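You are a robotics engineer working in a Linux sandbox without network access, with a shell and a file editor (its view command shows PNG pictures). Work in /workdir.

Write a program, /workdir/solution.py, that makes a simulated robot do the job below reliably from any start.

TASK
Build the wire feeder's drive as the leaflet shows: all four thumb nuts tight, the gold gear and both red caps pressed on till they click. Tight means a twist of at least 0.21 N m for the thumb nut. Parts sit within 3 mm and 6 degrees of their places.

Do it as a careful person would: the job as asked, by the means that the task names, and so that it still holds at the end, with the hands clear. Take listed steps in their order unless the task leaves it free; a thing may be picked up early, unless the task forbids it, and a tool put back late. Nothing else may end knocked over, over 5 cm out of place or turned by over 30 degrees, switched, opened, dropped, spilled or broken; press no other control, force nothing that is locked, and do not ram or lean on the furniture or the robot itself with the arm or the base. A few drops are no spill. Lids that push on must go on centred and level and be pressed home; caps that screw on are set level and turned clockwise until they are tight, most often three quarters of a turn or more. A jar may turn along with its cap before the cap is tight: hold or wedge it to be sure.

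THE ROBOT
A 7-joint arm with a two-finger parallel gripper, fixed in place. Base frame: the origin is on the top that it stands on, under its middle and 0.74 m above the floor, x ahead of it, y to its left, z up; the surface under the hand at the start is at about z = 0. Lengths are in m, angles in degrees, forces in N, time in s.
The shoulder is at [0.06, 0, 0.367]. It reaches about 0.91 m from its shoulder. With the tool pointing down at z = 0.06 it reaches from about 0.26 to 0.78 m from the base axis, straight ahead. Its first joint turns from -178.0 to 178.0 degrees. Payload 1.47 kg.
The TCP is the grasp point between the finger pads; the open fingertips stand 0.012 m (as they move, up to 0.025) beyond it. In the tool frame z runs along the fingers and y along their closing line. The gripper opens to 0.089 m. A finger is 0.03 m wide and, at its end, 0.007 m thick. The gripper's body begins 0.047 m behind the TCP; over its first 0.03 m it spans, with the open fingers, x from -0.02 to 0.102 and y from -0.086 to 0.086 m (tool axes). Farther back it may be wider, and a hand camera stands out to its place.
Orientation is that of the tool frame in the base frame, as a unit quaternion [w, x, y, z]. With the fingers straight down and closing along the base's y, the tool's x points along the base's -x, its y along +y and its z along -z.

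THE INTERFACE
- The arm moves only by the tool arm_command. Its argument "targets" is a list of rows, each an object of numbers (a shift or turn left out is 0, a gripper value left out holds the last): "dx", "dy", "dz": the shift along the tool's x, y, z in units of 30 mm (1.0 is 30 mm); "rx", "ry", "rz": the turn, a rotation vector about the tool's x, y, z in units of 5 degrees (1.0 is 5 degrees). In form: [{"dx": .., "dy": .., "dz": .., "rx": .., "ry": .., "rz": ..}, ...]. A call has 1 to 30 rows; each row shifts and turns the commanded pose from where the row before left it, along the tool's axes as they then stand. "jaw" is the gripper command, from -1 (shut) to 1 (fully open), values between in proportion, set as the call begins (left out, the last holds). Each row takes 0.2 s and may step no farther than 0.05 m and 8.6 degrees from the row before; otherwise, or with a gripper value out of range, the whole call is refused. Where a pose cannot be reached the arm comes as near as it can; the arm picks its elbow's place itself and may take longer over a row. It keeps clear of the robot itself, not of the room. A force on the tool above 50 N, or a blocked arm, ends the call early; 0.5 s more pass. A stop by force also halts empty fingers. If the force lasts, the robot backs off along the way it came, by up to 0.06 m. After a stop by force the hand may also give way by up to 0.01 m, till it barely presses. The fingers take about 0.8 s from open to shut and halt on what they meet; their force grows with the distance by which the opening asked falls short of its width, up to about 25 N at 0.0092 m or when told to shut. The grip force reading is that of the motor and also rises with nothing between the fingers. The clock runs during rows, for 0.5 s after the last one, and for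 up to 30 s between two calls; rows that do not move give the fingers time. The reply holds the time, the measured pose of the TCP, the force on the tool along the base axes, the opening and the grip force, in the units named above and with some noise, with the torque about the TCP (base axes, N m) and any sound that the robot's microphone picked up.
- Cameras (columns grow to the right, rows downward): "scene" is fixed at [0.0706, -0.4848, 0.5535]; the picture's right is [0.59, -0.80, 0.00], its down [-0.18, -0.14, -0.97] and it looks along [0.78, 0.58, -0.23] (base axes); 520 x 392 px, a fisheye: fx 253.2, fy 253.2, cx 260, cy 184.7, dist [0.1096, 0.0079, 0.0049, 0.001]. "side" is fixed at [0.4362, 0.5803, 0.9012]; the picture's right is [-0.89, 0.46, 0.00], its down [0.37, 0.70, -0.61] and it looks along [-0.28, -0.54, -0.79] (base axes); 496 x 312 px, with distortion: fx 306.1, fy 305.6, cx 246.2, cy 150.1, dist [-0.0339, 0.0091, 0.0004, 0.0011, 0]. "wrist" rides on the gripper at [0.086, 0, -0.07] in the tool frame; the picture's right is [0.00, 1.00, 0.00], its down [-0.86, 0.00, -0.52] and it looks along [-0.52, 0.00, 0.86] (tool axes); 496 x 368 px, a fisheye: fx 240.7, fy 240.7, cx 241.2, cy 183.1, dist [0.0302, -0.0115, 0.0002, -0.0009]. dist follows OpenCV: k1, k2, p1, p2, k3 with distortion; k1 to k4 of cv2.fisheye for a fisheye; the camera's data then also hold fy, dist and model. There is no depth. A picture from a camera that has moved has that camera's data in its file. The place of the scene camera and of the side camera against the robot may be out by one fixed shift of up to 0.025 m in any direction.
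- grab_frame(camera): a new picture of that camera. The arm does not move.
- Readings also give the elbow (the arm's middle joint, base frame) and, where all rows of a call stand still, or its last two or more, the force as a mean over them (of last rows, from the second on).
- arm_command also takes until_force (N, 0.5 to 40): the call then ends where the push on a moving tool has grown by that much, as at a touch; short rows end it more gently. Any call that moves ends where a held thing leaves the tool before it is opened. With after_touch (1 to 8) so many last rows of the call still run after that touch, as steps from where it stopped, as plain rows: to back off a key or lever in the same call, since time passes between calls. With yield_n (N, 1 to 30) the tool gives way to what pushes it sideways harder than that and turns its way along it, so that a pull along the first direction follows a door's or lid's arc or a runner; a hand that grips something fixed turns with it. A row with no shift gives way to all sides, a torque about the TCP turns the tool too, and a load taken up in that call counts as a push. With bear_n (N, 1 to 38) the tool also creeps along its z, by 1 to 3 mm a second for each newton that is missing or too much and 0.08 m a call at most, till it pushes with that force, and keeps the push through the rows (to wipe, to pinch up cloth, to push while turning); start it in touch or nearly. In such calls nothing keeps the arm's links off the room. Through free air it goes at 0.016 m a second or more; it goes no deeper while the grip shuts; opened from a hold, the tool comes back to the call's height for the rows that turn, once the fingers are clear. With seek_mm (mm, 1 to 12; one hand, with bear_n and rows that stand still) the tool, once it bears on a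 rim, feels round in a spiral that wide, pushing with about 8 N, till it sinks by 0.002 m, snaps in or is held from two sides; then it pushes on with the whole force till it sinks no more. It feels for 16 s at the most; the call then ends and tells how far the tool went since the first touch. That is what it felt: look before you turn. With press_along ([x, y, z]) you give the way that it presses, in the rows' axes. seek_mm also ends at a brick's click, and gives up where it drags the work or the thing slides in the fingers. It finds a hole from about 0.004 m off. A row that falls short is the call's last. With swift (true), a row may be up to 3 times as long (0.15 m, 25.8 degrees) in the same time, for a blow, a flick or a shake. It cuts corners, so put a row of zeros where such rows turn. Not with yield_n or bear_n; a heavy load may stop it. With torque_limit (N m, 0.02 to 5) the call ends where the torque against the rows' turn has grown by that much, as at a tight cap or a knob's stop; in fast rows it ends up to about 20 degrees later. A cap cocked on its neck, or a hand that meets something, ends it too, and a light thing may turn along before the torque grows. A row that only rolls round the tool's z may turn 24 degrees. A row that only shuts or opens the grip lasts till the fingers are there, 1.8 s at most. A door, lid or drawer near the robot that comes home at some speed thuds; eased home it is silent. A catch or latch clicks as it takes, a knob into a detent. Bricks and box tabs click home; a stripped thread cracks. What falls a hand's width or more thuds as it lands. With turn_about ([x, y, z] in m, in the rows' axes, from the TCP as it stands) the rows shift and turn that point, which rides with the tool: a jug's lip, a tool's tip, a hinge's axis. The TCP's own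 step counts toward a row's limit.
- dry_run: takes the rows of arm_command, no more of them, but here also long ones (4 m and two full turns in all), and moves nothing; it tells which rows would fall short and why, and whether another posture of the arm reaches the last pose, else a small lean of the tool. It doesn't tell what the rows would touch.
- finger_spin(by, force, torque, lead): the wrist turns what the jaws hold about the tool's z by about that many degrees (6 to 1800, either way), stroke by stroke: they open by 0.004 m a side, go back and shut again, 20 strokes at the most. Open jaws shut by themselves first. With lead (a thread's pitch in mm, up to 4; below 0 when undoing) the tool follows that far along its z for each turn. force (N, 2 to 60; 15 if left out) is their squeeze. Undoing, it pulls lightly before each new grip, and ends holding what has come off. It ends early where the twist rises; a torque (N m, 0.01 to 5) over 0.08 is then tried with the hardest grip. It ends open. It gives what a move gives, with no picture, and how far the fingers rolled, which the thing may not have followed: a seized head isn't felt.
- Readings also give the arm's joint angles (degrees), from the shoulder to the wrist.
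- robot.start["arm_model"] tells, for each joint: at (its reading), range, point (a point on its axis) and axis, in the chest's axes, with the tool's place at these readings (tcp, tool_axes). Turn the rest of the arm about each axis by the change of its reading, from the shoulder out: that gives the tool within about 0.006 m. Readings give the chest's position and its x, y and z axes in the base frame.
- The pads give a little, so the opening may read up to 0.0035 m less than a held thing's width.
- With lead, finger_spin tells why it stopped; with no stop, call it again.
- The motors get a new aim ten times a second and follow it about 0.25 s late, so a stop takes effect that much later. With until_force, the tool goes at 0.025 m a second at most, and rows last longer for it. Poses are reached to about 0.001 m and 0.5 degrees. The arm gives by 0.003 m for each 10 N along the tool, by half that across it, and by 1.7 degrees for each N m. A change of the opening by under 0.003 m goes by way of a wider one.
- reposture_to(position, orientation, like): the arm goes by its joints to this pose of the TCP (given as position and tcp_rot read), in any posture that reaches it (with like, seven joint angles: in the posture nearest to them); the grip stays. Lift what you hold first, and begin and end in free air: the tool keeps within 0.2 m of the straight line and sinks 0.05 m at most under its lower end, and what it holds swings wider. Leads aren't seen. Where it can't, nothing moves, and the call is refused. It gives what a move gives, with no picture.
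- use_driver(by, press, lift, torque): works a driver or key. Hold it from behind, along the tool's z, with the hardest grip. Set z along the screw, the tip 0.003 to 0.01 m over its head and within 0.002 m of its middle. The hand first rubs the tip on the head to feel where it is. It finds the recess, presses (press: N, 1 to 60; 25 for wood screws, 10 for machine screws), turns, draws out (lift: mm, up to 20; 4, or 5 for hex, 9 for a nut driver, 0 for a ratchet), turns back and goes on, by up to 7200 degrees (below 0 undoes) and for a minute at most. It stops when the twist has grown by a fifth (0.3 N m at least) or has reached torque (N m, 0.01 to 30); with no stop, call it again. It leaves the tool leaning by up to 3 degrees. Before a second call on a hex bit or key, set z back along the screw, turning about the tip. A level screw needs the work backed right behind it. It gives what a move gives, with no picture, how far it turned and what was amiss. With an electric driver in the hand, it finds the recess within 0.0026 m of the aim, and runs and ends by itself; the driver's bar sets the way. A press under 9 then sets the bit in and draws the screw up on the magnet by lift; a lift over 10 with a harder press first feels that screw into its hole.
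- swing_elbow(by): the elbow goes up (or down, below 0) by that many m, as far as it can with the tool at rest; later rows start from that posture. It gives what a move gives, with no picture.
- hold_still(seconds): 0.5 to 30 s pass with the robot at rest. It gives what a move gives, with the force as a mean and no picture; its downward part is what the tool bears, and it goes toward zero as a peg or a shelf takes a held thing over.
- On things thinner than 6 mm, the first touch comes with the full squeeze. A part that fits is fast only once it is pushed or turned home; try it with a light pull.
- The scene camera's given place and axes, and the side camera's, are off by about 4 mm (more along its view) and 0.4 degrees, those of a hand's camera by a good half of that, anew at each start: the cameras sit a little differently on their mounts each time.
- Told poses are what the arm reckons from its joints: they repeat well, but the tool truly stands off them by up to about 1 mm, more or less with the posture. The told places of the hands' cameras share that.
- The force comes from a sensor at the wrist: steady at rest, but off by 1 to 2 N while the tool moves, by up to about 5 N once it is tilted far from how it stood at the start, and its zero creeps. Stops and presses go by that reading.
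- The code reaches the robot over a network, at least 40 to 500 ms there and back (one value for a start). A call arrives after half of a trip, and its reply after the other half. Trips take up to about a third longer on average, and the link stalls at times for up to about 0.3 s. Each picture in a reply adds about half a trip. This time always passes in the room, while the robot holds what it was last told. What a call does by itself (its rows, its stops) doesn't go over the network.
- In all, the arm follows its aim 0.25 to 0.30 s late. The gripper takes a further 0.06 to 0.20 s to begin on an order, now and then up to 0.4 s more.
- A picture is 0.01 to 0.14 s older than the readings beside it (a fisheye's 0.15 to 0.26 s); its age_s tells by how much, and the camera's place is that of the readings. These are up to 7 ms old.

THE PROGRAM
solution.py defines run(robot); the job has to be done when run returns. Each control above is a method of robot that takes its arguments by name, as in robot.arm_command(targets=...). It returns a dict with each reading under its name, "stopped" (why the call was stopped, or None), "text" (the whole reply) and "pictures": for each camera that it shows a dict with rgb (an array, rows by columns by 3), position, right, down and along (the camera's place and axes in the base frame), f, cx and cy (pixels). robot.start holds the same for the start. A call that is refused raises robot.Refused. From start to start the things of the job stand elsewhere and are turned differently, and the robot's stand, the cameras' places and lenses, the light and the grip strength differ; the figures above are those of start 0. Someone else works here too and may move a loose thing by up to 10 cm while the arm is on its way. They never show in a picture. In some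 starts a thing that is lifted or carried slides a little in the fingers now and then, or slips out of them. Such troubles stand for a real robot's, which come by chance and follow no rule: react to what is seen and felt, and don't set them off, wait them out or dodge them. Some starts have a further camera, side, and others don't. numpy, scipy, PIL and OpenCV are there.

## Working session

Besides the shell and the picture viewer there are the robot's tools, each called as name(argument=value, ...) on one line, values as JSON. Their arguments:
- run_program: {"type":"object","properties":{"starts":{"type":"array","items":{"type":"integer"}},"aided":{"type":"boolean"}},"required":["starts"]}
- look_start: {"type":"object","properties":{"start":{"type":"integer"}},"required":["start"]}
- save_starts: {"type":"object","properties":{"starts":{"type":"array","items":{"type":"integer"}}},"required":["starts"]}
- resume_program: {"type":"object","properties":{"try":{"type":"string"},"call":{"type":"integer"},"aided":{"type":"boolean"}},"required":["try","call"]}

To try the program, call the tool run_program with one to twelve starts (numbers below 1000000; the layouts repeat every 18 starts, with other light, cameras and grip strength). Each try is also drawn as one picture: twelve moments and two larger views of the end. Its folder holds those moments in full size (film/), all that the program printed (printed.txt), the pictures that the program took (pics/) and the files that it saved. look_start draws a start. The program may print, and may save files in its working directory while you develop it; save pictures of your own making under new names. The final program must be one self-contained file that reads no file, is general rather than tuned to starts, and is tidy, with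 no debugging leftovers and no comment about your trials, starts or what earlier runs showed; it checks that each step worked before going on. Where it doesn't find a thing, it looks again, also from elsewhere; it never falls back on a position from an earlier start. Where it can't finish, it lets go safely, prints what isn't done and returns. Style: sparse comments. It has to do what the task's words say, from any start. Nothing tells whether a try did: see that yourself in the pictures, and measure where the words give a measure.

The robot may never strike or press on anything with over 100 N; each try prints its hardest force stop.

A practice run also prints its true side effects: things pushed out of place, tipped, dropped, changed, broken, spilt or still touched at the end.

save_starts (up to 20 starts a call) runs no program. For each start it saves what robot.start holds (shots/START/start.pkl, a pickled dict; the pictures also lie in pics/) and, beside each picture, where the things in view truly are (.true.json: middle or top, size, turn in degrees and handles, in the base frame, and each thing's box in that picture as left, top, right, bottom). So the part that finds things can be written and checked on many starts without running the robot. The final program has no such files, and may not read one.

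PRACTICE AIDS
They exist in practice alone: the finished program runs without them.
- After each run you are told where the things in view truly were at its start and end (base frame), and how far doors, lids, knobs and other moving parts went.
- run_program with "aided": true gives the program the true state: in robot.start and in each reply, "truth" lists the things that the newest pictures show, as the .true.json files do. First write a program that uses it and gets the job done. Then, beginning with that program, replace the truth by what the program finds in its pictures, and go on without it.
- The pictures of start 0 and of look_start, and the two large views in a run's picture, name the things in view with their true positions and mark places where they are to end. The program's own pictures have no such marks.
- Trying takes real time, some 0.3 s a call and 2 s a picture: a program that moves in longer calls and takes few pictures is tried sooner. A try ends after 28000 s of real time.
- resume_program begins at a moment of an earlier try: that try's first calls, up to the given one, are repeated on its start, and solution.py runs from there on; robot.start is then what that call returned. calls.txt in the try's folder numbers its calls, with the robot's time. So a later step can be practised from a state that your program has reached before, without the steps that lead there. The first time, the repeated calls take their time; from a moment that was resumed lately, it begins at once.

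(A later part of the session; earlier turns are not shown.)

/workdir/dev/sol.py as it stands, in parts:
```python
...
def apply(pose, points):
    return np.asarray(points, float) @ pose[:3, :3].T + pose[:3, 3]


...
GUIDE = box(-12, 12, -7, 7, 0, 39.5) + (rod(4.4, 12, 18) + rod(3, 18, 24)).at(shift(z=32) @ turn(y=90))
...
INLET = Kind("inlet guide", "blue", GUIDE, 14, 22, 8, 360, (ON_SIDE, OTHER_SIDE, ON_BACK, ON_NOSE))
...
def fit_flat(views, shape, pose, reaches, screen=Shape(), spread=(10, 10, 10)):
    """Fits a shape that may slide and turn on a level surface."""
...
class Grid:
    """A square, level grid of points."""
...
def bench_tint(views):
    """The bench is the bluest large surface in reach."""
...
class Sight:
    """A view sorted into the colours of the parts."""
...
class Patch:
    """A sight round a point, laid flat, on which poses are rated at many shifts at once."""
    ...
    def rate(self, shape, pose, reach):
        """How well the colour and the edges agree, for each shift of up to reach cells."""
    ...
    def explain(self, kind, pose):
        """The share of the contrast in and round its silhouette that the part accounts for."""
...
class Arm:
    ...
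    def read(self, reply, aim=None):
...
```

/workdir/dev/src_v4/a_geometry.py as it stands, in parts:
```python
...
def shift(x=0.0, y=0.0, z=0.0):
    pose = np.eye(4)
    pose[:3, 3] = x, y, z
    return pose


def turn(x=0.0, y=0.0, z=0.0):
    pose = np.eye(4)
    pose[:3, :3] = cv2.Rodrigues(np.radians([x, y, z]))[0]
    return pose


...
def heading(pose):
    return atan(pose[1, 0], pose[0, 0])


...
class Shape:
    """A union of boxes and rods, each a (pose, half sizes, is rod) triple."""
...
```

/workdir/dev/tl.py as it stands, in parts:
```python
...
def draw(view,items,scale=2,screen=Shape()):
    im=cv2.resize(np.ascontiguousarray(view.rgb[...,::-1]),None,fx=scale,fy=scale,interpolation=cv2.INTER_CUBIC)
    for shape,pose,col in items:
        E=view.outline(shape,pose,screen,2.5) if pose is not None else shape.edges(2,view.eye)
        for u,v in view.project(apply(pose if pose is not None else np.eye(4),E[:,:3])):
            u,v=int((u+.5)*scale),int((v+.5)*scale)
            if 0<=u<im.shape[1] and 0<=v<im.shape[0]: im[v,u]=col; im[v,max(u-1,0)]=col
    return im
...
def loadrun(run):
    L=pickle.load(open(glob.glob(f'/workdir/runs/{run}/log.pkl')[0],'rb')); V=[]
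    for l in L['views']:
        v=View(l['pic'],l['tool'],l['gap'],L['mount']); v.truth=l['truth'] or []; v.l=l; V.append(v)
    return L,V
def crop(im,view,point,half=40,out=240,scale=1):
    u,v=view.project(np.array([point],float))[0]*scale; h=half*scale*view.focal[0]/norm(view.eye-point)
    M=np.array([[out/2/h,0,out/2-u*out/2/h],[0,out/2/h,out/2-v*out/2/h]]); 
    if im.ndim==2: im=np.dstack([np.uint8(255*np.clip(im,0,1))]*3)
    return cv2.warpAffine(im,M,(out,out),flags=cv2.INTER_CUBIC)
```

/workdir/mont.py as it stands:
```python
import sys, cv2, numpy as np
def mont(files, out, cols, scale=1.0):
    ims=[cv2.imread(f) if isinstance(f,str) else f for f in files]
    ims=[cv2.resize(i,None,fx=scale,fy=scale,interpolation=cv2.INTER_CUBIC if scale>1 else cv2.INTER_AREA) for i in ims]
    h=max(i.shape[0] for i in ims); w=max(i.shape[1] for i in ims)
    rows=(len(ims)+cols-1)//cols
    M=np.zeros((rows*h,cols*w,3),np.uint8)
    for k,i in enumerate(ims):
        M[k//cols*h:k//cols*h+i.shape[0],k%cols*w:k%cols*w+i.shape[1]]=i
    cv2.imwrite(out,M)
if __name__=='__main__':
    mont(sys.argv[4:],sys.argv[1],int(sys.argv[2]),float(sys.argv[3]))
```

```bash
cd /workdir; cat src/g_arm.py src/h_grip.py src/e_scene.py
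```

```text
# ---------------------------------------------------------------- moving the arm

class Trouble(Exception):
    """A step went wrong; another try may mend it."""


def row(step):
    values = np.r_[step[:3, 3] / 30, rotvec(step) / 5].round(5)
    return dict(zip(("dx", "dy", "dz", "rx", "ry", "rz"), values.tolist()))


def close_to(pose, other, distance, angle):
    error = inv(pose) @ other
    return norm(error[:3, 3]) < distance and norm(rotvec(error)) < angle


def raised(pose, height):
    return shift(z=max(0, height - pose[2, 3])) @ pose


def line(start, end, step=45.0):
    change = inv(start) @ end
    count = int(max(norm(change[:3, 3]) / step, norm(rotvec(change)) / 7.5)) + 1
    return [start @ shift(*change[:3, 3] * i / count) @ turn(*rotvec(change) * i / count) for i in range(1, count + 1)]


def between(start, end, share):
    """Joint angles on the way from one posture to another, with the tool kept aloft."""
    joints = start + min(1, share) * (end - start)
    for _ in range(8):
        pose, places, axes = chain(joints)
        if pose[2, 3] > ALOFT - 2:
            break
        rise = np.cross(axes, pose[:3, 3] - places)[:, 2] * (0, min(start[5], end[5]) < 0, 0, 1, 0, 0, 0)
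        joints = joints + np.clip(np.degrees(rise * (ALOFT - pose[2, 3]) / (rise @ rise)), -8, 8)
    return joints


class Arm:
    """The robot, with the pose that its rows start from and the part that it holds."""

    def __init__(self, robot):
        self.robot, self.mount = robot, np.eye(4)
        self.obstacles, self.ground, self.dead_ends = STAND, Shape(), []
        self.load, self.width, self.clicked = None, 0.0, False
        self.read(robot.start)

    @property
    def side(self):
        return min((1, -1, 0), key=lambda side: max(10, strain(side, self.joints)))

    def read(self, reply, aim=None):
        w, x, y, z = reply["tcp_rot"]
        self.pose = self.aim = shift(*1000 * np.array(reply["position"]))
        self.pose[:3, :3] = Rotation.from_quat([x, y, z, w]).as_matrix()
        self.joints, self.gap = np.array(reply["joint angles"], float), 1000 * reply["finger_gap"]
        self.twist, self.stopped = reply["wrist_torque"][2], reply.get("stopped")
        self.clicked |= any(sound in str(reply.get("heard")) for sound in ("snap", "click"))
        if aim is not None and close_to(self.pose, aim, 2, 1):
            error = inv(self.pose) @ aim
            self.aim = self.pose @ shift(*0.8 * error[:3, 3]) @ turn(*0.8 * rotvec(error))
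        if self.load and self.gap < self.width - 5:
            raise Trouble(f"the {self.load.kind.name} slipped out of the fingers")

    def follow(self, poses, gap=None, **options):
        """Runs through the poses and tells whether it got to the last."""
        if gap is not None:
            options["jaw"] = float(np.clip(2 * gap / OPEN - 1, -1, 1))
        for first in range(0, len(poses), 30):
            batch = poses[first:first + 30]
            rows = [row(inv(a) @ b) for a, b in zip([self.aim] + batch, batch)]
            self.read(self.robot.arm_command(targets=rows, **options), batch[-1])
            if self.stopped or not close_to(self.pose, batch[-1], 6, 3):
                return False
        return True

    def travel(self, poses, gap=None):
        if not self.follow(poses, gap):
            self.dead_ends.append((self.side, poses[-1]))
            raise Trouble("the arm fell short of its aim")

    def move(self, goal, gap=None):
        self.travel(line(self.aim, goal), gap)

    def feel(self, goal, force=5, gap=None):
        """Moves gently toward the goal and tells whether it touched something."""
        self.follow([self.aim] * 2 * (gap is not None) + line(self.aim, goal, 10), gap, until_force=force)
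        return bool(self.stopped)

    def press(self, force, rows=3, **options):
        self.follow([self.aim] * rows, bear_n=force, **options)

    def grip(self, gap):
        self.follow([self.aim], gap)

    def look(self):
        self.read(self.robot.hold_still(seconds=0.5))
        return View(self.robot.grab_frame(camera="wrist")["pictures"]["wrist"], self.pose, self.gap, self.mount)

    def swing(self, joints):
        """Goes by the joints, in hops that get shorter where the robot refuses one."""
        start, done = self.joints, 0
        hop = 1.001 / (1 + np.abs(joints - start)[:6].max() // 42)
        while done < 1:
            stop = between(start, joints, done + hop)
            pose = chain(stop)[0]
            x, y, z, w = Rotation.from_matrix(pose[:3, :3]).as_quat().tolist()
            try:
                self.read(self.robot.reposture_to(position=(pose[:3, 3] / 1000).tolist(), orientation=[w, x, y, z],
                                                  like=stop.tolist()), pose)
            except self.robot.Refused:
                if (hop := 0.7 * hop) < 0.02:
                    raise
                continue
            if np.abs(self.joints - stop).max() > 40:
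                raise Trouble("the arm didn't take up its posture")
            done += hop

    def postures(self, side, joints, poses):
        """The joints along the poses, if the arm can follow them clear of the obstacles, keeping to a given side."""
        nearest, farthest = RANGES.get(side, (0, 999))
        if not nearest < radius(apply(poses[-1], (0, 0, -120))) < farthest:
            return None
        path = track(joints, poses)
        if not path or min(arm_room(q, self.obstacles) for q in path[:0:-2]) < 0:
            return None
        if side == 0 and agility(path[-1]) < 0.19:
            return None
        if side is not None and max(strain(side, q) for q in path) > max(0, strain(side, joints) + 3):
            return None
        return path

    def reaches(self, pose):
        end = unpolar(pose)
        for side in (0, -1, 1):
            start, joints = gate(side, end[0])
            poses = [polar(*where) for where in np.linspace(unpolar(start), end, 6)]
            if joints is not None and self.postures(side, joints, poses):
                return True
        return False

    def leg(self, side, pose, joints, goals, gap):
        """Poses that lead to the first goal, as low as is safe, if the arm can go on to the other goals."""
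        if any(side == other and close_to(goals[0], end, 20, 15) for other, end in self.dead_ends):
            return None
        start, end = unpolar(pose), unpolar(goals[0])
        end[3] = start[3] + joints[6] - wrap(start[3] + joints[6] - end[3])
        everything = self.obstacles + self.ground
        least = min(0, room([pose, goals[0]], gap, self.obstacles, self.load) - 1)
        for lane in (0, 300, 350):
            detour = [np.array([where[0], lane, where[2], where[3], 0, 0]) for where in (start, end) if lane]
            way = np.array([start] + sweep(start, *detour, end))
            if not self.postures(side, joints, [polar(*where) for where in way[::3]] + goals):
                continue
            for where in way:
                while (free := room([polar(*where)], gap, everything, self.load)) < 11 and where[2] < 260:
                    where[2] += 16 - free
            way[:, 2] = maximum_filter1d(way[:, 2], 3)
            poses = [polar(*where) for where in sweep(start, *way, end)] or goals[:1]
            if room(poses, gap, self.obstacles, self.load) > least and self.postures(side, joints, poses + goals):
                return poses
        return None

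    def can_swing(self, start, end, gap):
        """Whether the arm may go from one set of joint angles to another."""
        path = [start] + [between(start, end, share) for share in np.linspace(0.1, 1, 10)]
        return (room([chain(joints)[0] for joints in path], gap, self.obstacles.grown(15) + self.ground, self.load) > 0
                and min(arm_room(joints, self.obstacles) for joints in path) > 0)

    def route(self, goals, gap):
        """A way to the goals: rows, the gates to pass by the joints, and rows again."""
        if direct := self.leg(self.side, self.aim, self.joints, goals, gap):
            return direct, [], []
        here, there = unpolar(self.aim), unpolar(goals[0])
        exits = [self.leg(None, self.aim, self.joints, [pose], gap)
                 for pose in (raised(self.aim, ALOFT), polar(here[0], 320, ALOFT, here[3]), raised(self.aim, 140))]
        likely = 1 if there[3] > 45 else -1
        bearings = sorted(range(-80, 81, 20), key=lambda b: (b - here[0]) ** 2 + (b - there[0]) ** 2)
        for side, bearing in product((0, likely, -likely), bearings):
            sides = [side] if side == self.side else list(dict.fromkeys((self.side, 0, side)))
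            gates = [(s, *gate(s, bearing, np.clip(there[3], 40 * s - 45, 40 * s + 45))) for s in sides]
            stops = [joints for _, _, joints in gates]
            if any(joints is None for joints in stops) or not (last := self.leg(*gates[-1], goals, gap)):
                continue
            if all(self.can_swing(a, b, gap) for a, b in zip(stops, stops[1:])):
                for first in [self.leg(self.side, self.aim, self.joints, [gates[0][1]], gap)] + exits:
                    if first and self.can_swing(track(self.joints, first)[-1], stops[0], gap):
                        return first, gates, last
        return None

    def go(self, goal, gap=None, then=()):
        """Travels to the goal, in a posture that also reaches the poses in then."""
        while not (route := self.route([goal, *then], self.gap if gap is None else gap)):
            higher = shift(z=40) @ self.aim
            if higher[2, 3] > 200 or room([higher], self.gap, self.obstacles) < 0 or not self.follow([higher]):
                raise Trouble("the arm found no way")
        first, gates, last = route
        self.travel(first, gap)
        for _, pose, joints in gates:
            if np.abs(self.joints - joints).max() > 15 or not close_to(self.aim, pose, 3, 1):
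                self.swing(joints)
        self.travel(last)

    def roll_room(self, direction):
        """How far the hand can roll about its own axis; positive is clockwise from above."""
        side, joints, angle = self.side, self.joints, 0
        least = np.clip(room([self.pose], self.gap, self.obstacles) - 3, 3, 12)
        while direction * (self.joints[6] + angle) < LIMITS[6, 1] - 5:
            pose = self.pose @ turn(z=angle + 10 * direction)
            path = self.postures(None, joints, [pose])
            if (not path or strain(side, path[-1]) > max(0, strain(side, self.joints) + 1)
                    or room([pose], self.gap, self.obstacles) < least):
                break
            joints, angle = path[-1], angle + 10 * direction
        return angle

    def roll(self, angle, gap, sink=0.0, step=16, **options):
        """Sets the fingers, sinks, and then rolls the hand."""
        count = int(np.ceil(abs(angle) / step))
        lowered = self.aim @ shift(z=sink)
        self.follow([self.aim] * 3 + [lowered @ turn(z=a) for a in np.linspace(0, angle, count + 1)], gap, **options)


# ---------------------------------------------------------------- grips

APPROACH = 50
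NARROW, RELEASE, WIDE = 4, 6, 12    # how much wider than a part the fingers stand


@dataclass
class Grip:
    tool: np.ndarray            # the tool's pose as it shuts
    held: np.ndarray            # the part's pose in the tool
    width: float
    cost: float
    seat: np.ndarray = None     # the part's pose on the plate; None if it has to be set down and gripped anew
    opening: float = 0.0

    def __lt__(self, other):
        return self.cost < other.cost

    @property
    def before(self):
        return self.tool @ shift(z=-APPROACH)


def spun(thing):
    return [thing.pose @ turn(z=angle) for angle in range(0, 360, thing.kind.period or 10)]


def holds(kind):
    """The part's poses in the tool with which it can be fitted."""
    return [inv(shift(kind.offset, 0, kind.tips + tip(kind.width)) @ turn(z=flip) @ DOWN)
            for flip in ((0, 180) if kind.offset or kind.period == 360 else (0,))]


def fitting_grips(thing, seats):
    if lean(thing.pose) < 10:
        for seat, pose in product(seats, spun(thing)):
            yield Grip(pose @ inv(seat.held), seat.held, seat.width, seat.cost, seat.seat)


def landing(kind, held):
    """What it costs to set a held part down, upright or else on its side, and the tool's tilt for that."""
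    tilts = np.arange(-62, 41, 2)
    x, y, z = -np.outer(held[0, :3], np.sin(np.radians(tilts))) - np.outer(held[2, :3], np.cos(np.radians(tilts)))
    off_upright = atan(np.hypot(x, y), z)
    off_side = atan(np.hypot(x, z), np.abs(y)) if kind.period else off_upright - 90
    costs = np.minimum((3 * off_upright / kind.width) ** 2, 24 + (3 * off_side / kind.width) ** 2) + tilts ** 2 / 500
    return costs.min(), tilts[costs.argmin()]


def pinches(thing):
    """The level lines along which a part can be pinched: their frame, the width, points of touch, what sticks out."""
    for solid in thing.shape.solids:
        own, half, is_rod = solid
        rest = Shape(other for other in thing.shape.solids if other is not solid).edges(2)[:, :3]
        for way in [turn(z=angle) for angle in range(0, 360, 18 if is_rod else 90)] + [turn(x=90), turn(x=-90)]:
            x, y, z = (own @ way)[:3, 1]
            size = np.abs(half @ way[:3, :3])
            if is_rod:
                size = half * (0, 1, 1) if way[2, 2] > 0.5 else size * (0.7, 1, 0.7)
            if half.min() >= 5 and abs(z) < 0.15:
                face = size * np.array(list(product(np.linspace(-1, 1, 13), [0], np.linspace(-1, 1, 13))))
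                yield tool_pose(own[:3, 3], atan(y, x) + 90), 2 * size[1], apply(own @ way, face), rest


def regrips(thing):
    """Grips for bringing a part into the open or standing it up."""
    corners = thing.corners

    def grounded(tips, width):
        lowest = apply(tips, list(product((-15, 15), (-width / 2 - 13, width / 2 + 13), [0])))[:, 2].min()
        return tips @ shift(z=max(0, corners[:, 2].min() + 1.5 - lowest) / tips[2, 2])

    for (level, width, face, rest), tilt in product(pinches(thing), (-60, -50, -30, -15, 0, 15, 30, 40)):
        centred, options = level @ turn(y=-tilt) @ shift(z=9), []
        cost, later = landing(thing.kind, inv(centred) @ thing.pose)
        up = tool_pose((0, 0, 0), 0, later)[2, :3]
        for aside in range(-20, 21, 4):
            local = inv(grounded(centred @ shift(aside), width))
            touch, snag = apply(local, face), apply(local, rest)
            touch = touch[(np.abs(touch[:, 0]) < 12.5) & (touch[:, 2] < -1.5)]
            snag = (np.abs(snag[:, 0]) < 17) & (np.abs(snag[:, 1]) > width / 2 + 0.5) & (snag[:, 2] < 1.5)
            if len(touch) and (span := norm(np.ptp(touch, axis=0))) > 4 and not snag.any():
                drop = max(0, (apply(local, corners) @ up).min() + 15 * abs(up[0]))
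                options.append((40 / span + drop / 3 + (touch[:, 0].mean() / 7) ** 2, aside))
        for (flaw, aside), roll in product(sorted(options)[:1 if tilt else 5], (0, -8, 8, -16, 16)):
            tips = grounded(centred @ shift(aside) @ turn(x=roll), width)
            if -apply(inv(tips), face)[:, 2].min() > abs(roll) * width / 45:
                yield Grip(tips @ shift(z=-tip(width)), inv(tips @ turn(x=-roll) @ shift(z=-tip(width))) @ thing.pose,
                           width, cost + flaw + tilt ** 2 / 500 + abs(roll) / 2.5 + ((width - 25) / 15) ** 2)


# ---------------------------------------------------------------- the bench

def bench_tint(views):
    """The bench is the bluest large surface in reach."""
    tints = np.vstack([view.tint[view.unblocked(STAND) > 0][::20] for view in views])
    tint = np.median(tints[tints[:, 0] < np.percentile(tints[:, 0], 20)], 0)
    for _ in range(5):
        tint = tints[(np.abs(tints - tint) < [0.08, 0.03, 0.6]).all(1)].mean(0)
    return tint


def against_bench(view, tint, mask):
    """Each pixel's tint less that of the bench round it."""
    small, usable = view.tint[::4, ::4], mask[::4, ::4]
    ground = tint
    for tolerance in ([0.09, 0.03, 0.7], [0.06, 0.02, 0.4], [0.05, 0.02, 0.3]):
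        weight = usable * (np.abs(small - ground) < tolerance).all(2)
        ground = (blur(small * weight[..., None], 7) + 0.002 * tint) / (blur(weight, 7) + 0.002)[..., None]
    return view.tint - cv2.resize(ground.astype(np.float32), view.tint.shape[1::-1])


def unlike_bench(difference):
    warm, green, light = np.moveaxis(difference, 2, 0)
    return np.maximum.reduce([ramp(warm - 1.5 * np.minimum(green, 0), 0.05, 0.14), ramp(np.abs(green), 0.04, 0.1),
                              ramp(-warm, 0.15, 0.3), ramp(light, 0.2, 0.4)])


def best_match(grid, layer, patches):
    """The pose on the grid at which weighted rectangles (x0, x1, y0, y1, weight) gather the most of the layer."""
    around = Grid((0, 0, 0), 1.3 * np.abs(np.array(patches)[:, :4]).max(), grid.cell).points
    best = -np.inf, None
    for yaw in range(0, 360, 4):
        x, y, _ = np.moveaxis(apply(turn(z=-yaw), around), 2, 0)
        areas = [((x > x0) & (x < x1) & (y > y0) & (y < y1), weight) for x0, x1, y0, y1, weight in patches]
        kernel = sum(area * weight / area.sum() for area, weight in areas)
        _, score, _, (column, row) = cv2.minMaxLoc(cv2.filter2D(layer, -1, kernel, borderType=cv2.BORDER_CONSTANT))
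        if score > best[0]:
            best = score, shift(*grid.points[row, column]) @ turn(z=yaw)
    return best


class Bench:
    """The bench and what stays put on it: the plate, the leaflet, the wall behind it and other tall things."""

    def __init__(self, views):
        self.tint = bench_tint(views)
        masks = [view.unblocked(STAND.grown(5)) for view in views]
        differences = [against_bench(view, self.tint, mask) for view, mask in zip(views, masks)]
        unlike = [unlike_bench(difference) for difference in differences]
        grid = self.grid = Grid((*SHOULDER[:2], 0), 1100, 5)
        covered, weight = grid.blend(views, unlike, masks)
        bare = cv2.morphologyEx(np.uint8((covered < 0.7) & (weight > 0)), cv2.MORPH_OPEN, disc(4))
        _, labels, stats, _ = cv2.connectedComponentsWithStats(bare)
        hull = cv2.convexHull(cv2.findNonZero(np.uint8(labels == 1 + stats[1:, cv2.CC_STAT_AREA].argmax())))
        top = cv2.fillConvexPoly(np.zeros_like(bare), hull, 1)
        self.margins = grid.cell * cv2.distanceTransform(top, cv2.DIST_L2, 3)
        self.spots = grid.points[::4, ::4][grid.cell * cv2.distanceTransform(bare * top, cv2.DIST_L2, 3)[::4, ::4] > 35]

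        raised = Grid((*SHOULDER[:2], PLATE_HEIGHT), 1100, 5)
        bright, _ = raised.blend(views, [np.clip(d[..., 2], -0.4, 0.25) for d in differences], masks)
        _, plate = best_match(raised, np.where(top, bright, 0.15), [
            (-105, 105, -72, 62, 1), (-125, -105, -72, 62, -0.25), (105, 125, -72, 62, -0.25),
            (-105, 105, -92, -72, -0.25), (-105, 105, 62, 82, -0.25), (-18, 18, 65, 120, -0.1)])
        fits = [fit_flat(views, PLATE, plate @ way, (6, 4, 3, 2), STAND) for way in (np.eye(4), shift(0, -10) @ turn(z=180))]
        self.plate, self.plate_support = max(fits, key=lambda found: found[1])

        covered, _ = grid.blend(views, unlike, [view.unblocked(STAND + self.housing.grown(5)) for view in views])
        _, leaflet = best_match(grid, np.where(top, covered, 0.5), [
            (-212, 212, 0, 50, 1), (-212, 212, -30, 0, -0.6), (-290, -230, -10, 30, -0.2), (230, 290, -10, 30, -0.2)])
        self.leaflet, self.leaflet_support = fit_flat(views, LEAFLET, leaflet, (20, 12, 8, 5, 3), STAND, (40, 40, 10))

        centre, size, angle = cv2.minAreaRect(np.float32(grid.points[top > 0, :2]))
        wall = max((shift(*centre) @ turn(z=angle + 90 * k) @ shift(size[k % 2] / 2) for k in range(4)),
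                   key=lambda rim: rim[:3, 0] @ self.leaflet[:3, 1])
        self.tall = (LEAFLET + LEAFLET_PROP).at(self.leaflet) + box(10, 300, -999, 999, 0, 999).at(wall)
        covered, _ = grid.blend(views, unlike, [view.unblocked(self.fixed.grown(12)) for view in views])
        depth = grid.cell * cv2.distanceTransform(np.uint8((covered > 0.85) & (self.margins > 15)), cv2.DIST_L2, 5)
        while depth.max() > 45:
            point, size = grid.points[np.unravel_index(depth.argmax(), depth.shape)], depth.max()
            self.tall += rod(size + 14, 0, 60, *point[:2]) + rod(size, 60, 160, *point[:2])
            depth[norm(grid.points - point) + depth < size + 25] = 0

    @property
    def housing(self):
        return (HOUSING + STUDS).at(self.plate)

    @property
    def fixed(self):
        return STAND + self.housing + self.tall

    def margin(self, points):
        """How far the points lie inside the bench's edge."""
        return sample(self.margins, (np.asarray(points)[..., :2] - self.grid.corner) / self.grid.cell)
```

```bash
cd /workdir; cat dev/tl.py dev/trace.py dev/o.sh dev/n.sh; ls runs/033_start155 runs/033_start155/pics | head -40
```

```text
import sys; sys.path[:0]=['/workdir/dev','/workdir']
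from sol import *
import pickle,glob,time
from mont import mont
np.set_printoptions(suppress=True,precision=2,linewidth=200)
def toview(l,mount=np.eye(4)):
    T=shift(*1000*l['p']); T[:3,:3]=l['R']
    v=View(l['pic'],T,l.get('gap',88.8),mount); v.truth=l['o'].get('truth',[]); v.tag=l['tag']; return v
def survey(s):
    return [toview(l) for l in pickle.load(open(glob.glob(f'/workdir/runs/00[67]_start{s}/log.pkl')[0],'rb'))]
def draw(view,items,scale=2,screen=Shape()):
    im=cv2.resize(np.ascontiguousarray(view.rgb[...,::-1]),None,fx=scale,fy=scale,interpolation=cv2.INTER_CUBIC)
    for shape,pose,col in items:
        E=view.outline(shape,pose,screen,2.5) if pose is not None else shape.edges(2,view.eye)
        for u,v in view.project(apply(pose if pose is not None else np.eye(4),E[:,:3])):
            u,v=int((u+.5)*scale),int((v+.5)*scale)
            if 0<=u<im.shape[1] and 0<=v<im.shape[0]: im[v,u]=col; im[v,max(u-1,0)]=col
    return im
NAME={k.name:k for k in KINDS}; NAME['roll cap']=CAP
def truething(t):
    k=NAME[t['name']]; R=turn(z=t['yaw']+(180 if k is OUTLET else 0))
    return Thing(k,shift(*np.array(t['centre'][:2])*1000,t['foot_top_z'][0]*1000)@k.resting(R))
def alltruth(s):
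    import json
    T=[]
    for v in survey(s): T+=v.truth
    for g in glob.glob(f'/workdir/shots/{s}/pics/*.true.json'):
        j=json.load(open(g)); T+=j if isinstance(j,list) else j['things']
    out=[]
    for t in T:
        t=truething(t)
        if all(norm(t.middle-o.middle)>10 for o in out): out.append(t)
    return out
def yawof(t): return atan(t.pose[1,0],t.pose[0,0])
def compare(F,T,centre=None,reach=1e9):
    msg=[];E=[];S=[]
    for t in T:
        if centre is not None and norm(t.middle[:2]-centre[:2])>reach: continue
        f=min(F,key=lambda f:norm(f.middle-t.middle),default=None)
        if f is None or norm(f.middle-t.middle)>20: msg.append(f'MISS {t.kind.name} {t.middle[:2].round()}'); continue
        E.append(norm(f.middle-t.middle)); S.append(f.score)
        if f.kind.name!=t.kind.name: msg.append(f'{t.kind.name}->{f.kind.name} {f.score:.2f}')
        elif t.kind.period:
            e=wrap((yawof(f)-yawof(t))*360/t.kind.period)*t.kind.period/360
            if abs(e)>8: msg.append(f'yaw {t.kind.name} {e:.0f} {f.score:.2f}')
    ex=[f'{f.kind.name} {f.score:.2f}' for f in F if min(norm(f.middle-t.middle) for t in T)>20]
    return 'n=%d/%d err max %.1f score min %.2f med %.2f'%(len(F),len(T),max(E,default=0),min(S,default=0),np.median(S or [0])),msg,'extra',ex
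def loadrun(run):
    L=pickle.load(open(glob.glob(f'/workdir/runs/{run}/log.pkl')[0],'rb')); V=[]
    for l in L['views']:
        v=View(l['pic'],l['tool'],l['gap'],L['mount']); v.truth=l['truth'] or []; v.l=l; V.append(v)
    return L,V
def crop(im,view,point,half=40,out=240,scale=1):
    u,v=view.project(np.array([point],float))[0]*scale; h=half*scale*view.focal[0]/norm(view.eye-point)
    M=np.array([[out/2/h,0,out/2-u*out/2/h],[0,out/2/h,out/2-v*out/2/h]]); 
    if im.ndim==2: im=np.dstack([np.uint8(255*np.clip(im,0,1))]*3)
    return cv2.warpAffine(im,M,(out,out),flags=cv2.INTER_CUBIC)


# ======== dev tracing (not part of the final program)
import pickle, time, traceback
_F = None
_VIEWS = []
_T = [0.0]
np.set_printoptions(suppress=True, precision=1, linewidth=220)
def say(*a):
    print('%6.1f' % _T[0], *a, file=_F, flush=True)
def _fmt(t):
    return '%s %s yaw %.0f lean %.0f sc %.2f+%.2f' % (t.kind.name, t.middle.round(1), heading(t.pose), lean(t.pose), t.score, t.lead)
class Proxy:
    def __init__(s, r):
        s._r = r; s.start = r.start; s.Refused = r.Refused; s.n = 0
    def __getattr__(s, name):
        def call(**kw):
            s.n += 1
            try:
                o = getattr(s._r, name)(**kw)
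            except s._r.Refused as e:
                say('REFUSED', name, e, {k: v for k, v in kw.items() if k != 'targets'}); raise
            if name == 'grab_frame':
                s.truth = o.get('truth'); say('#%d pic %d' % (s.n, len(_VIEWS))); s.pic = o['pictures']['wrist']; return o
            _T[0] = o['time_s']
            if name == 'hold_still': return o
            a = {k: (round(v, 2) if isinstance(v, float) else v) for k, v in kw.items() if k not in ('targets', 'position', 'orientation', 'like')}
            rows = kw.get('targets', [])
            say('#%d' % s.n, name[:3], len(rows), 'rz%.0f' % (5 * sum(r['rz'] for r in rows)), a or '', (1000 * np.array(o['position'])), 'F', o['force'], 'Tz', o['wrist_torque'][2], 'gap %.1f/%s' % (1000 * o['finger_gap'], o['gripper_force']),
                np.array(o['joint angles']).round().astype(int).tolist(), (o['stopped'] or '')[11:60], o.get('heard') or '', 'SHORT' if 'out of reach' in o['text'] else '')
            return o
        return call
def _wrap(owner, name, after):
    f = getattr(owner, name) if not isinstance(owner, dict) else owner[name]
    def g(*a, **k):
        t = time.process_time(); r = f(*a, **k); after(r, a, time.process_time() - t); return r
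    owner.__setitem__(name, g) if isinstance(owner, dict) else setattr(owner, name, g)
_run = run
def run(robot):
    global _F
    _F = open('out.txt', 'w'); robot = Proxy(robot); job = Job(robot); t0 = time.time()
    _wrap(Arm, 'look', lambda r, a, t: _VIEWS.append(dict(pic=robot.pic, tool=r.tool, gap=a[0].gap, truth=robot.truth, call=robot.n, built=len(job.built), load=a[0].load and (a[0].load.kind.name, a[0].load.pose.copy()))))
    _wrap(globals(), 'find_parts', lambda r, a, t: say('found %.1fs' % t, *['\n         ' + _fmt(x) for x in r]))
    _wrap(globals(), 'find_load', lambda r, a, t: say('load', np.round(r, 1)))
    _wrap(Job, 'calibrate', lambda r, a, t: say('plate', a[1].plate[:3, 3], round(heading(a[1].plate), 2), 'mount', a[0].arm.mount[:3, 3], rotvec(a[0].arm.mount).round(2).tolist()))
    _wrap(Job, 'best_grip', lambda r, a, t: say('grip %.1fs' % t, _fmt(a[1]), r and (unpolar(r.tool).round().tolist(), round(float(r.cost), 1), 'slanted' if r.seat is None else '')))
    _wrap(Job, 'seats', lambda r, a, t: say('===== step', len(job.built), a[1].kind.name, '%.1fs' % t, [(unpolar(g.tool)[:4].round().tolist(), round(float(g.cost), 1)) for g in r]))
    _wrap(Job, 'line_up', lambda r, a, t: say('goal', r[:3, 3], 'plate shift', (r @ job.arm.load.pose - a[1])[:3, 3].round(2).tolist()))
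    _wrap(Job, 'lower', lambda r, a, t: say('touch at %.1f' % r))
    _wrap(Job, 'insert', lambda r, a, t: say('seated', (job.arm.pose - a[1])[:3, 3]))
    _wrap(Job, 'snap', lambda r, a, t: say('seated', (job.arm.pose - a[1])[:3, 3]))
    _wrap(Trouble, '__init__', lambda r, a, t: say('TROUBLE', a[1]))
    try:
        DEV(job) if 'DEV' in globals() else job.build()
        if job.built and robot.start.get('truth') is not None:
            m = job.bench.plate[:3, 3]; job.arm.go(polar(azimuth(m), max(radius(m), NEAR), 190), OPEN); job.arm.look()
            T = robot.truth; E = []
            for b in job.built:
                t = min(T, key=lambda t: norm(1000 * np.array(t['centre']) - b.middle) + 99 * (t['name'] != b.kind.name.replace('red', 'roll')))
                e = norm(1000 * np.array(t['centre']) - b.middle)
                y = wrap((t['yaw'] + 180 * (b.kind is OUTLET) - heading(b.pose)) * 360 / b.kind.period) * b.kind.period / 360 if b.kind.period else 0
                if b.kind is NUT and e > 20: continue
                E.append(e)
                if e > 2.5 or abs(y) > 4 or t.get('tilt', 0) % (180 if b.kind in (GROOVED_ROLL, PRESSURE_ROLL) else 360) > 3: print('OFF', b.kind.name, (1000 * np.array(t['centre']) - b.middle), round(y), t.get('tilt'))
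            print('max err %.1f' % max(E))
    except Exception:
        say(traceback.format_exc()); print(traceback.format_exc()[-600:])
    finally:
        pickle.dump(dict(views=_VIEWS, mount=job.arm.mount, plate=job.bench and job.bench.plate), open('log.pkl', 'wb'))
        print('sim %.0f s, real %.0f s, %d calls' % (_T[0], time.time() - t0, robot.n))
#!/bin/sh
# o.sh run from to : compact log
grep -v REFUSED runs/$1/out.txt | awk -v a=$2 -v b=$3 '/^ *[0-9]+\.[0-9] /{t=$1} t>=a && t<=b' | grep -v "^         \| found \| pic " | sed 's/F \[\([^]]*\)\] Tz [-0-9.]* /F[\1] /; s/the force on the tool changed by as much a/touch/; s/  */ /g; s/, /,/g' | cut -c1-190
#!/bin/sh
# n.sh run pattern before after [nth]: log round the nth match
n=$(grep -v "^         \| found \| pic \|REFUSED" runs/$1/out.txt | grep -n "$2" | sed -n "${5:-1}p" | cut -d: -f1)
grep -v "^         \| found \| pic \|REFUSED" runs/$1/out.txt | sed -n "$((n-$3)),$((n+$4))p" | sed "s/the force on the tool changed by as much a/touch/; s/  */ /g; s/, /,/g; s/'jaw': /j/; s/'torque_limit': /T/; s/ arm / /" | cut -c1-175
runs/033_start155:
calls.txt
film
film.png
log.pkl
out.txt
pics
printed.txt
solution.py

runs/033_start155/pics:
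000_scene.json
000_scene.png
000_side.json
000_side.png
000_wrist.json
000_wrist.png
006_wrist.json
006_wrist.png
010_wrist.json
010_wrist.png
014_wrist.json
014_wrist.png
017_wrist.json
017_wrist.png
021_wrist.json
021_wrist.png
025_wrist.json
025_wrist.png
028_wrist.json
028_wrist.png
032_wrist.json
032_wrist.png
040_wrist.json
040_wrist.png
044_wrist.json
044_wrist.png
048_wrist.json
048_wrist.png
052_wrist.json
```

```bash
cd /workdir; grep -n "inlet\|===== step [0-3] \| pic " runs/033_start155/out.txt | head -50 | cut -c1-200; cat src/d_view.py | sed -n 60,161p
```

```text
4:   9.1 #5 pic 0
6:  13.6 #8 pic 1
8:  18.1 #11 pic 2
10:  22.6 #14 pic 3
12:  26.9 #17 pic 4
14:  31.4 #20 pic 5
16:  35.9 #23 pic 6
18:  40.2 #26 pic 7
23:  52.8 #32 pic 8
25:  67.9 #35 pic 9
27:  74.0 #38 pic 10
29:  82.7 #41 pic 11
36:         inlet guide [221.7 405.7  19.8] yaw 95 lean 0 sc 0.72+0.03 
50:  82.7 ===== step 0 outlet guide 0.2s [([35.0, 242.0, 85.0, 55.0], -9.4), ([35.0, 242.0, 85.0, -125.0], -8.8)]
52:  93.8 #44 pic 12
59: 100.2 #47 pic 13
76: 129.1 #61 pic 14
84: 136.1 ===== step 1 middle guide 0.0s [([47.0, 293.0, 85.0, 43.0], -10.0)]
91: 148.6 #71 pic 15
94:         inlet guide [222.3 394.6  19.8] yaw -88 lean 0 sc 0.71+0.10 
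108: 170.8 #83 pic 16
116: 178.4 ===== step 2 inlet guide 0.0s [([56.0, 355.0, 85.0, -146.0], -8.9), ([56.0, 355.0, 85.0, 34.0], -9.3)]
117: 178.4 grip 0.0s inlet guide [222.3 394.6  19.8] yaw -88 lean 0 sc 0.71+0.10 ([68.0, 432.0, 47.0, 24.0, -0.0, -0.0], -8.6, '')
119: 182.5 #89 pic 17
122:         inlet guide [222.1 394.5  19.8] yaw -88 lean 0 sc 0.68+0.00
123: 182.5 grip 0.0s inlet guide [222.1 394.5  19.8] yaw -88 lean 0 sc 0.68+0.00 ([68.0, 432.0, 47.0, 24.0, -0.0, -0.0], -8.6, '')
128: 193.3 #95 pic 18
137: 203.4 ===== step 3 drive gear 0.1s [([54.0, 267.0, 85.0, -44.0], -10.0)]
140: 208.3 #102 pic 19
149: 219.5 #108 pic 20
166: 244.1 #120 pic 21
180: 266.4 #132 pic 22
190: 281.6 #138 pic 23
197: 286.6 #141 pic 24
205: 299.3 #147 pic 25
216: 313.2 #153 pic 26
224: 324.4 #159 pic 27
235: 341.1 #165 pic 28
245: 352.9 #171 pic 29
256: 366.1 #177 pic 30
275: 397.6 #193 pic 31
283: 407.2 #196 pic 32
298: 431.2 #209 pic 33
309: 445.9 #215 pic 34
317: 459.2 #221 pic 35
328: 470.9 #227 pic 36
336: 483.7 #233 pic 37
371: 615.7 #263 pic 38
385: 637.5 #275 pic 39
415: 751.0 #300 pic 40
        for _ in range(4):
            angle = bent / np.polyval(self.distortion, angle ** 2)
        return np.concatenate([flat * np.sin(angle) / bent, np.cos(angle)], -1) @ self.pose[:3, :3].T

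    def unblocked(self, shape):
        """A mask of the pixels that see past the hand and the shape."""
        coarse = self.pixels[::3, ::3] + 1
        far = self.eye + 3000 * self.rays(coarse).reshape(-1, 3)
        hidden = (self.hand + shape).hides(self.eye, far).reshape(coarse.shape[:2])
        hidden = np.kron(hidden, np.ones((3, 3), np.uint8))[:self.lit.shape[0], :self.lit.shape[1]]
        return self.lit * (cv2.dilate(hidden, disc(1)) == 0)

    def outline(self, shape, pose, screen, spacing=4.0):
        """The shape's edges, in its own frame, that this picture shows past the screen."""
        eye = apply(inv(pose), self.eye)
        step = 2 ** round(np.log2(spacing * norm(eye) / self.focal[0]))
        edges = shape.edges(step, eye)
        edges = edges[~shape.core.hides(eye, edges[:, :3])]
        points = apply(pose, edges[:, :3])
        return edges[(sample(self.lit, self.project(points)) > 0.99) & ~(self.hand + screen).hides(self.eye, points)]

    def trace(self, edges, to_camera, reach):
        """Looks across each edge for the picture's own: its pixel, normal and a weight."""
        pixels = self.lens(apply(to_camera, edges[:, :3]))
        along = self.lens(apply(to_camera, edges[:, :3] + 0.1 * edges[:, 3:])) - pixels
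        along /= norm(along)[:, None] + 1e-9
        normals = along[:, ::-1] * [-1, 1]
        offsets = np.arange(-reach - 1, reach + 1.1, 0.5)
        line = pixels[:, None] + normals[:, None] * offsets[:, None]
        profile = sum(sample(self.smooth, line + k * along[:, None]) for k in (-1, 0, 1)) / 3
        slope = norm(profile[:, 2:] - profile[:, :-2]) / (profile.mean((1, 2))[:, None] + 25)
        before, here, after = slope[:, :-2], slope[:, 1:-1], slope[:, 2:]
        peaks = here * (here >= before) * (here >= after)
        best = np.arange(len(peaks)), (peaks * np.exp(-(offsets[2:-2] / reach) ** 2)).argmax(1)
        fine = 0.25 * (before - after)[best] / np.minimum((before - 2 * here + after)[best], -1e-6)
        found = pixels + normals * (offsets[2:-2][best[1]] + np.clip(fine, -0.25, 0.25))[:, None]
        return found, normals, ramp(peaks[best], 0.025, 0.09)


def fit(views, shape, model, spread, reaches, screen=Shape()):
    """Fits a shape's edges. model(x, view) is its pose in the view's camera; x is near zero, within spread.

    Returns x and the share of the edges that the pictures confirm.
    """
    spread = np.asarray(spread, float)
    x, support = np.zeros(len(spread)), 0.0
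    for reach in reaches:
        traces = []
        for view in views:
            edges = view.outline(shape, view.pose @ model(x, view), screen)
            if len(edges):
                traces.append((view, edges[:, :3], *view.trace(edges, model(x, view), reach)))
        if sum(len(t[1]) for t in traces) < 10:
            return x, 0.0

        def misfit(values):
            return np.concatenate([((view.lens(apply(model(values, view), points)) - found) * normals).sum(1)
                                   for view, points, found, normals, _ in traces])

        strength, error = np.concatenate([t[4] for t in traces]), misfit(x)
        slopes = np.array([misfit(x + 0.01 * unit) - error for unit in np.eye(len(x))]).T / 0.01
        for scale in (reach, reach / 2, reach / 4, reach / 4):
            weighted = slopes.T * strength / (1 + (error / scale) ** 2)
            change = -np.linalg.solve(weighted @ slopes + np.diag(spread ** -2), weighted @ error + x / spread ** 2)
            x, error = x + change, error + slopes @ change
        support = np.mean(strength * ramp(np.abs(error), 1.5, 0.5))
    return x, support


def fit_flat(views, shape, pose, reaches, screen=Shape(), spread=(10, 10, 10)):
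    """Fits a shape that may slide and turn on a level surface."""
    def slid(x):
        return shift(*pose[:2, 3] + x[:2]) @ turn(z=x[2]) @ shift(*-pose[:2, 3]) @ pose

    x, support = fit(views, shape, lambda x, view: inv(view.pose) @ slid(x), spread, reaches, screen)
    return slid(x), support


class Grid:
    """A square, level grid of points."""

    def __init__(self, centre, half, cell):
        self.cell, self.count = cell, int(half / cell)
        self.corner = np.asarray(centre[:2]) - self.count * cell
        steps = np.arange(2 * self.count + 1) * cell
        x, y = np.meshgrid(self.corner[0] + steps, self.corner[1] + steps)
        self.height = centre[2]
        self.points = np.dstack([x, y, np.full(x.shape, self.height)])

    def cells(self, points, eye):
        """Where the points appear on the grid from the eye, as column and row."""
        flat = eye[:2] + (points[:, :2] - eye[:2]) * (eye[2] - self.height) / (eye[2] - points[:, 2:])
        return (flat - self.corner) / self.cell

    def blend(self, views, layers, masks):
        """The mean of the views' layers on the grid, favouring steep views, and its weight."""
        total = weights = 0
        for view, layer, mask in zip(views, layers, masks):
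            pixels = view.project(self.points)
            weight = (sample(mask, pixels) > 0.99) * ((view.eye[2] - self.height) / norm(self.points - view.eye)) ** 6
            total, weights = total + (sample(layer, pixels).T * weight.T).T, weights + weight
        return (total.T / (weights.T + 1e-6)).T.astype(np.float32), weights
```

```bash
cd /workdir; cat > /tmp/a.py <<'E'
exec(open('/workdir/dev/tl.py').read())
L,V=loadrun('033_start155')
ims=[]
for i in (15,17,18):
    v=V[i]; print(i,v.eye)
    p=np.array([222,400,20.]) if i<18 else apply(v.tool,(0,0,0))
    ims.append(crop(np.ascontiguousarray(v.rgb[...,::-1]),v,p,60,420))
cv2.imwrite('/tmp/a.png',np.hstack(ims))
E
OPENBLAS_NUM_THREADS=1 python3 /tmp/a.py; sed -n 84,125p runs/033_start155/out.txt | cut -c1-150 | grep -v "#.* arm"
```

```text
15 [222.57 539.14 165.95]
17 [218.07 487.   164.84]
18 [257.77 379.65 175.15]
 136.1 ===== step 1 middle guide 0.0s [([47.0, 293.0, 85.0, 43.0], -10.0)]
 136.1 grip 0.1s middle guide [222.3 452.7  19.8] yaw 90 lean 0 sc 0.64+0.03 ([70.0, 481.0, 47.0, 20.0, -0.0, -0.0], -9.8, '')
 140.4 #66 rep 0 rz0  [441.1 302.  206.7] F [-0.8, 0.2, 0.2] Tz -0.06 gap 26.5/0.1 [80, 24, -63, 137, -83, -35, 59]   
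 142.4 #67 rep 0 rz0  [439.2 255.  205.8] F [-0.6, -0.1, 0.3] Tz 0.0 gap 26.5/0.1 [62, 0, -34, 151, -41, 2, 20]   
 144.3 #68 rep 0 rz0  [276.3 181.5 205.4] F [0.2, -0.2, -0.5] Tz 0.01 gap 26.5/0.1 [40, -26, 0, 164, 1, 42, -21]   
 148.6 #71 pic 15
 148.6 found 0.2s 
         red cap [158.1 397.1   7.7] yaw 0 lean 0 sc 0.76+0.10 
         inlet guide [222.3 394.6  19.8] yaw -88 lean 0 sc 0.71+0.10 
         roll gear [263.5 535.3  14. ] yaw -0 lean 0 sc 0.63+0.10 
         middle guide [222.4 452.2  19.8] yaw 90 lean 0 sc 0.58+0.10
 148.6 grip 0.0s middle guide [222.4 452.2  19.8] yaw 90 lean 0 sc 0.58+0.10 ([70.0, 480.0, 47.0, 20.0, -0.0, -0.0], -9.8, '')
 160.5 #76 rep 0 rz0  [239.9 423.7 206.2] F [-0.8, 0.2, -0.1] Tz -0.05 gap 14.0/28.0 [35, 1, 38, 150, 45, 1, -73]   
 160.5 REFUSED reposture_to it found no way there; nothing moved {'position': [0.2779768748726003, 0.4289738236852155, 0.20666016410061525], 'orientat
 162.6 #78 rep 0 rz0  [272.  448.8 207.3] F [-1.3, 0.0, 0.0] Tz -0.1 gap 14.0/28.1 [22, 19, 59, 142, 68, -26, -86]   
 164.6 #79 rep 0 rz0  [264.  377.8 205.8] F [0.1, 0.1, 0.0] Tz -0.01 gap 14.0/27.3 [6, 41, 83, 134, 98, -56, -107]   
 167.0 #80 rep 0 rz0  [225.2 285.6 255.4] F [-0.1, -0.2, -0.3] Tz -0.01 gap 14.0/28.5 [-6, 62, 102, 129, 120, -81, -122]   
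 170.8 #83 pic 16
 170.8 load [1.1 0.1]
 170.8 goal [258.9 214.2  84.9] plate shift [0.06, -0.14, 0.02]
 173.9 touch at -0.1
 173.9 seated [-0.2  0.4 -0.1]
 178.4 ===== step 2 inlet guide 0.0s [([56.0, 355.0, 85.0, -146.0], -8.9), ([56.0, 355.0, 85.0, 34.0], -9.3)]
 178.4 grip 0.0s inlet guide [222.3 394.6  19.8] yaw -88 lean 0 sc 0.71+0.10 ([68.0, 432.0, 47.0, 24.0, -0.0, -0.0], -8.6, '')
 182.5 #89 pic 17
 182.5 found 0.1s 
         red cap [158.2 396.9   7.7] yaw 0 lean 0 sc 0.81+0.10 
         inlet guide [222.1 394.5  19.8] yaw -88 lean 0 sc 0.68+0.00
 182.5 grip 0.0s inlet guide [222.1 394.5  19.8] yaw -88 lean 0 sc 0.68+0.00 ([68.0, 432.0, 47.0, 24.0, -0.0, -0.0], -8.6, '')
```

View /tmp/a.png

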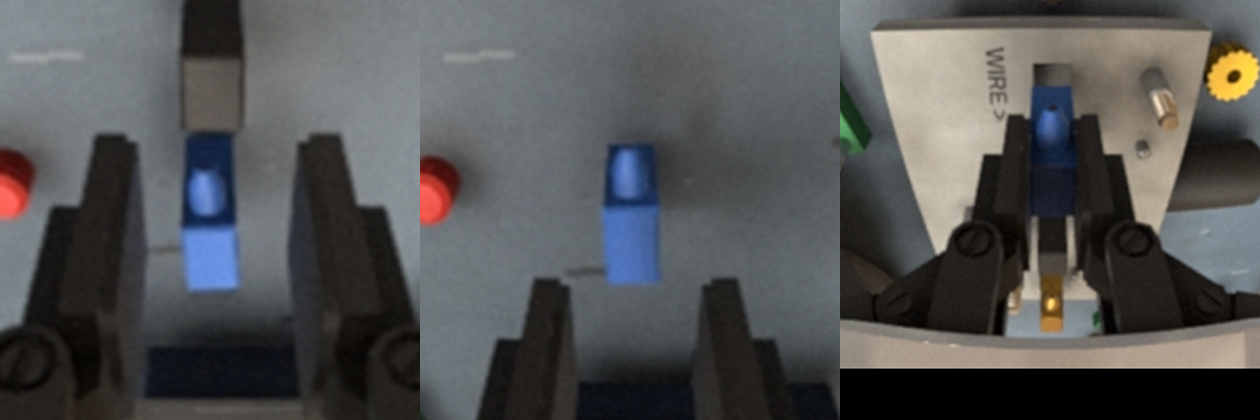

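```bash
cd /workdir; grep -n "def paint" -A24 src/a_geometry.py; grep -n "def edges" -A32 src/a_geometry.py; cat > /tmp/a.py <<'E'
exec(open('/workdir/dev/tl.py').read())
L,V=loadrun('033_start155')
tint=bench_tint(V[:9])
ims=[]
for i in (15,17):
    v=V[i]; s=Sight(v,tint,Shape())
    p=np.array([222,400,14.]); g=Grid(p,85,1.2); P=Patch(s,g,'blue')
    for yaw in (94,-86):
        pose=shift(222.2,400.5,0)@turn(z=yaw)
        pose,sup=fit_flat([v],GUIDE,pose,(3,2,2))
        print(i,yaw,pose[:2,3],heading(pose),sup,np.ravel(P.rate(GUIDE,pose,0)),P.explain(INLET,pose))
        ims.append(crop(draw(v,[(GUIDE,pose,(0,255,255))],4),v,p,40,300,4))
cv2.imwrite('/tmp/a.png',np.hstack(ims))
E
OPENBLAS_NUM_THREADS=1 python3 /tmp/a.py
```

```text
148:    def paint(self, eye, points):
149-        """Layers from which its looks can be mixed: the silhouette, the bore, the normals, the last solid."""
150-        depths = self.depths(eye, points)
151-        bores, solids = depths[self.is_bore], depths[~self.is_bore]
152-        depth = solids.min(0)
153-        spots = eye + (points - eye) * depth[:, None]
154-        normals = [(self.distance(spots + d) - self.distance(spots - d)) / 0.2 for d in 0.1 * np.eye(3)]
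155-        whole = (depth < 9) & ((bores < 9).sum(0) < 2)
156-        body = whole & (bores > depth + 1e-4).all(0)
157-        return np.array([whole, whole & ~body, *body * np.vstack([normals, solids[-1] == depth])], np.float32)
158-
159-    def edges(self, step, eye=None):
160-        """Rows of point and tangent along all rims and, seen from eye, along the rods' flanks."""
161-        if step not in self.rims:
162-            rows = [np.zeros((0, 6))]
163-            for (own, half, is_rod), corners in zip(self.solids, self.corners):
164-                if is_rod:
165-                    a = np.linspace(0, 2 * np.pi, max(12, int(2 * np.pi * half[0] / step)), endpoint=False)
166-                    for z in {-half[2], half[2]}:
167-                        ring = apply(own, np.c_[half[0] * np.cos(a), half[0] * np.sin(a), z + 0 * a])
168-                        rows.append(np.hstack([ring, np.c_[-np.sin(a), np.cos(a)] @ own[:3, :2].T]))
169-                else:
170-                    rows += [segment(corners[i], corners[i + k], step)
171-                             for i in range(8) for k in (1, 2, 4) if not i & k]
172-            self.rims[step] = np.vstack(rows)
159:    def edges(self, step, eye=None):
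160-        """Rows of point and tangent along all rims and, seen from eye, along the rods' flanks."""
161-        if step not in self.rims:
162-            rows = [np.zeros((0, 6))]
163-            for (own, half, is_rod), corners in zip(self.solids, self.corners):
164-                if is_rod:
165-                    a = np.linspace(0, 2 * np.pi, max(12, int(2 * np.pi * half[0] / step)), endpoint=False)
166-                    for z in {-half[2], half[2]}:
167-                        ring = apply(own, np.c_[half[0] * np.cos(a), half[0] * np.sin(a), z + 0 * a])
168-                        rows.append(np.hstack([ring, np.c_[-np.sin(a), np.cos(a)] @ own[:3, :2].T]))
169-                else:
170-                    rows += [segment(corners[i], corners[i + k], step)
171-                             for i in range(8) for k in (1, 2, 4) if not i & k]
172-            self.rims[step] = np.vstack(rows)
173-        rows = [self.rims[step]]
174-        for own, half, is_rod in self.solids:
175-            if is_rod and eye is not None and half[2] > step / 2:
176-                x, y, _ = (eye - own[:3, 3]) @ own[:3, :3]
177-                for a in np.arctan2(y, x) + np.arccos(half[0] / max(np.hypot(x, y), half[0])) * np.array([1, -1]):
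178-                    rows.append(segment(*apply(own, half * [(np.cos(a), np.sin(a), z) for z in (-1, 1)]), step))
179-        return np.vstack(rows)
180-
181-
182-def box(x0, x1, y0, y1, z0, z1):
183-    low, high = np.array([x0, y0, z0], float), np.array([x1, y1, z1], float)
184-    return Shape([(shift(*(low + high) / 2), np.abs(high - low) / 2, False)])
185-
186-
187-def rod(radius, z0, z1, x=0.0, y=0.0):
188-    return Shape([(shift(x, y, (z0 + z1) / 2), np.array([radius, radius, (z1 - z0) / 2]), True)])
189-
190-
191-def bore(radius, z0, z1):
15 94 [222.01 400.72] 92.65246097334987 0.7291715380078758 [0.91 0.73] 0.704446452993019
15 -86 [222.02 400.71] -87.67900908988707 0.8130611360420128 [0.9  0.69] 0.6062033985685422
17 94 [222.38 400.85] 93.45283929186337 0.6518922047864988 [0.96 0.65] 0.7435465871156288
17 -86 [222.39 400.54] -86.12339705102866 0.7131877015435348 [0.91 0.57] 0.616189084671696
```

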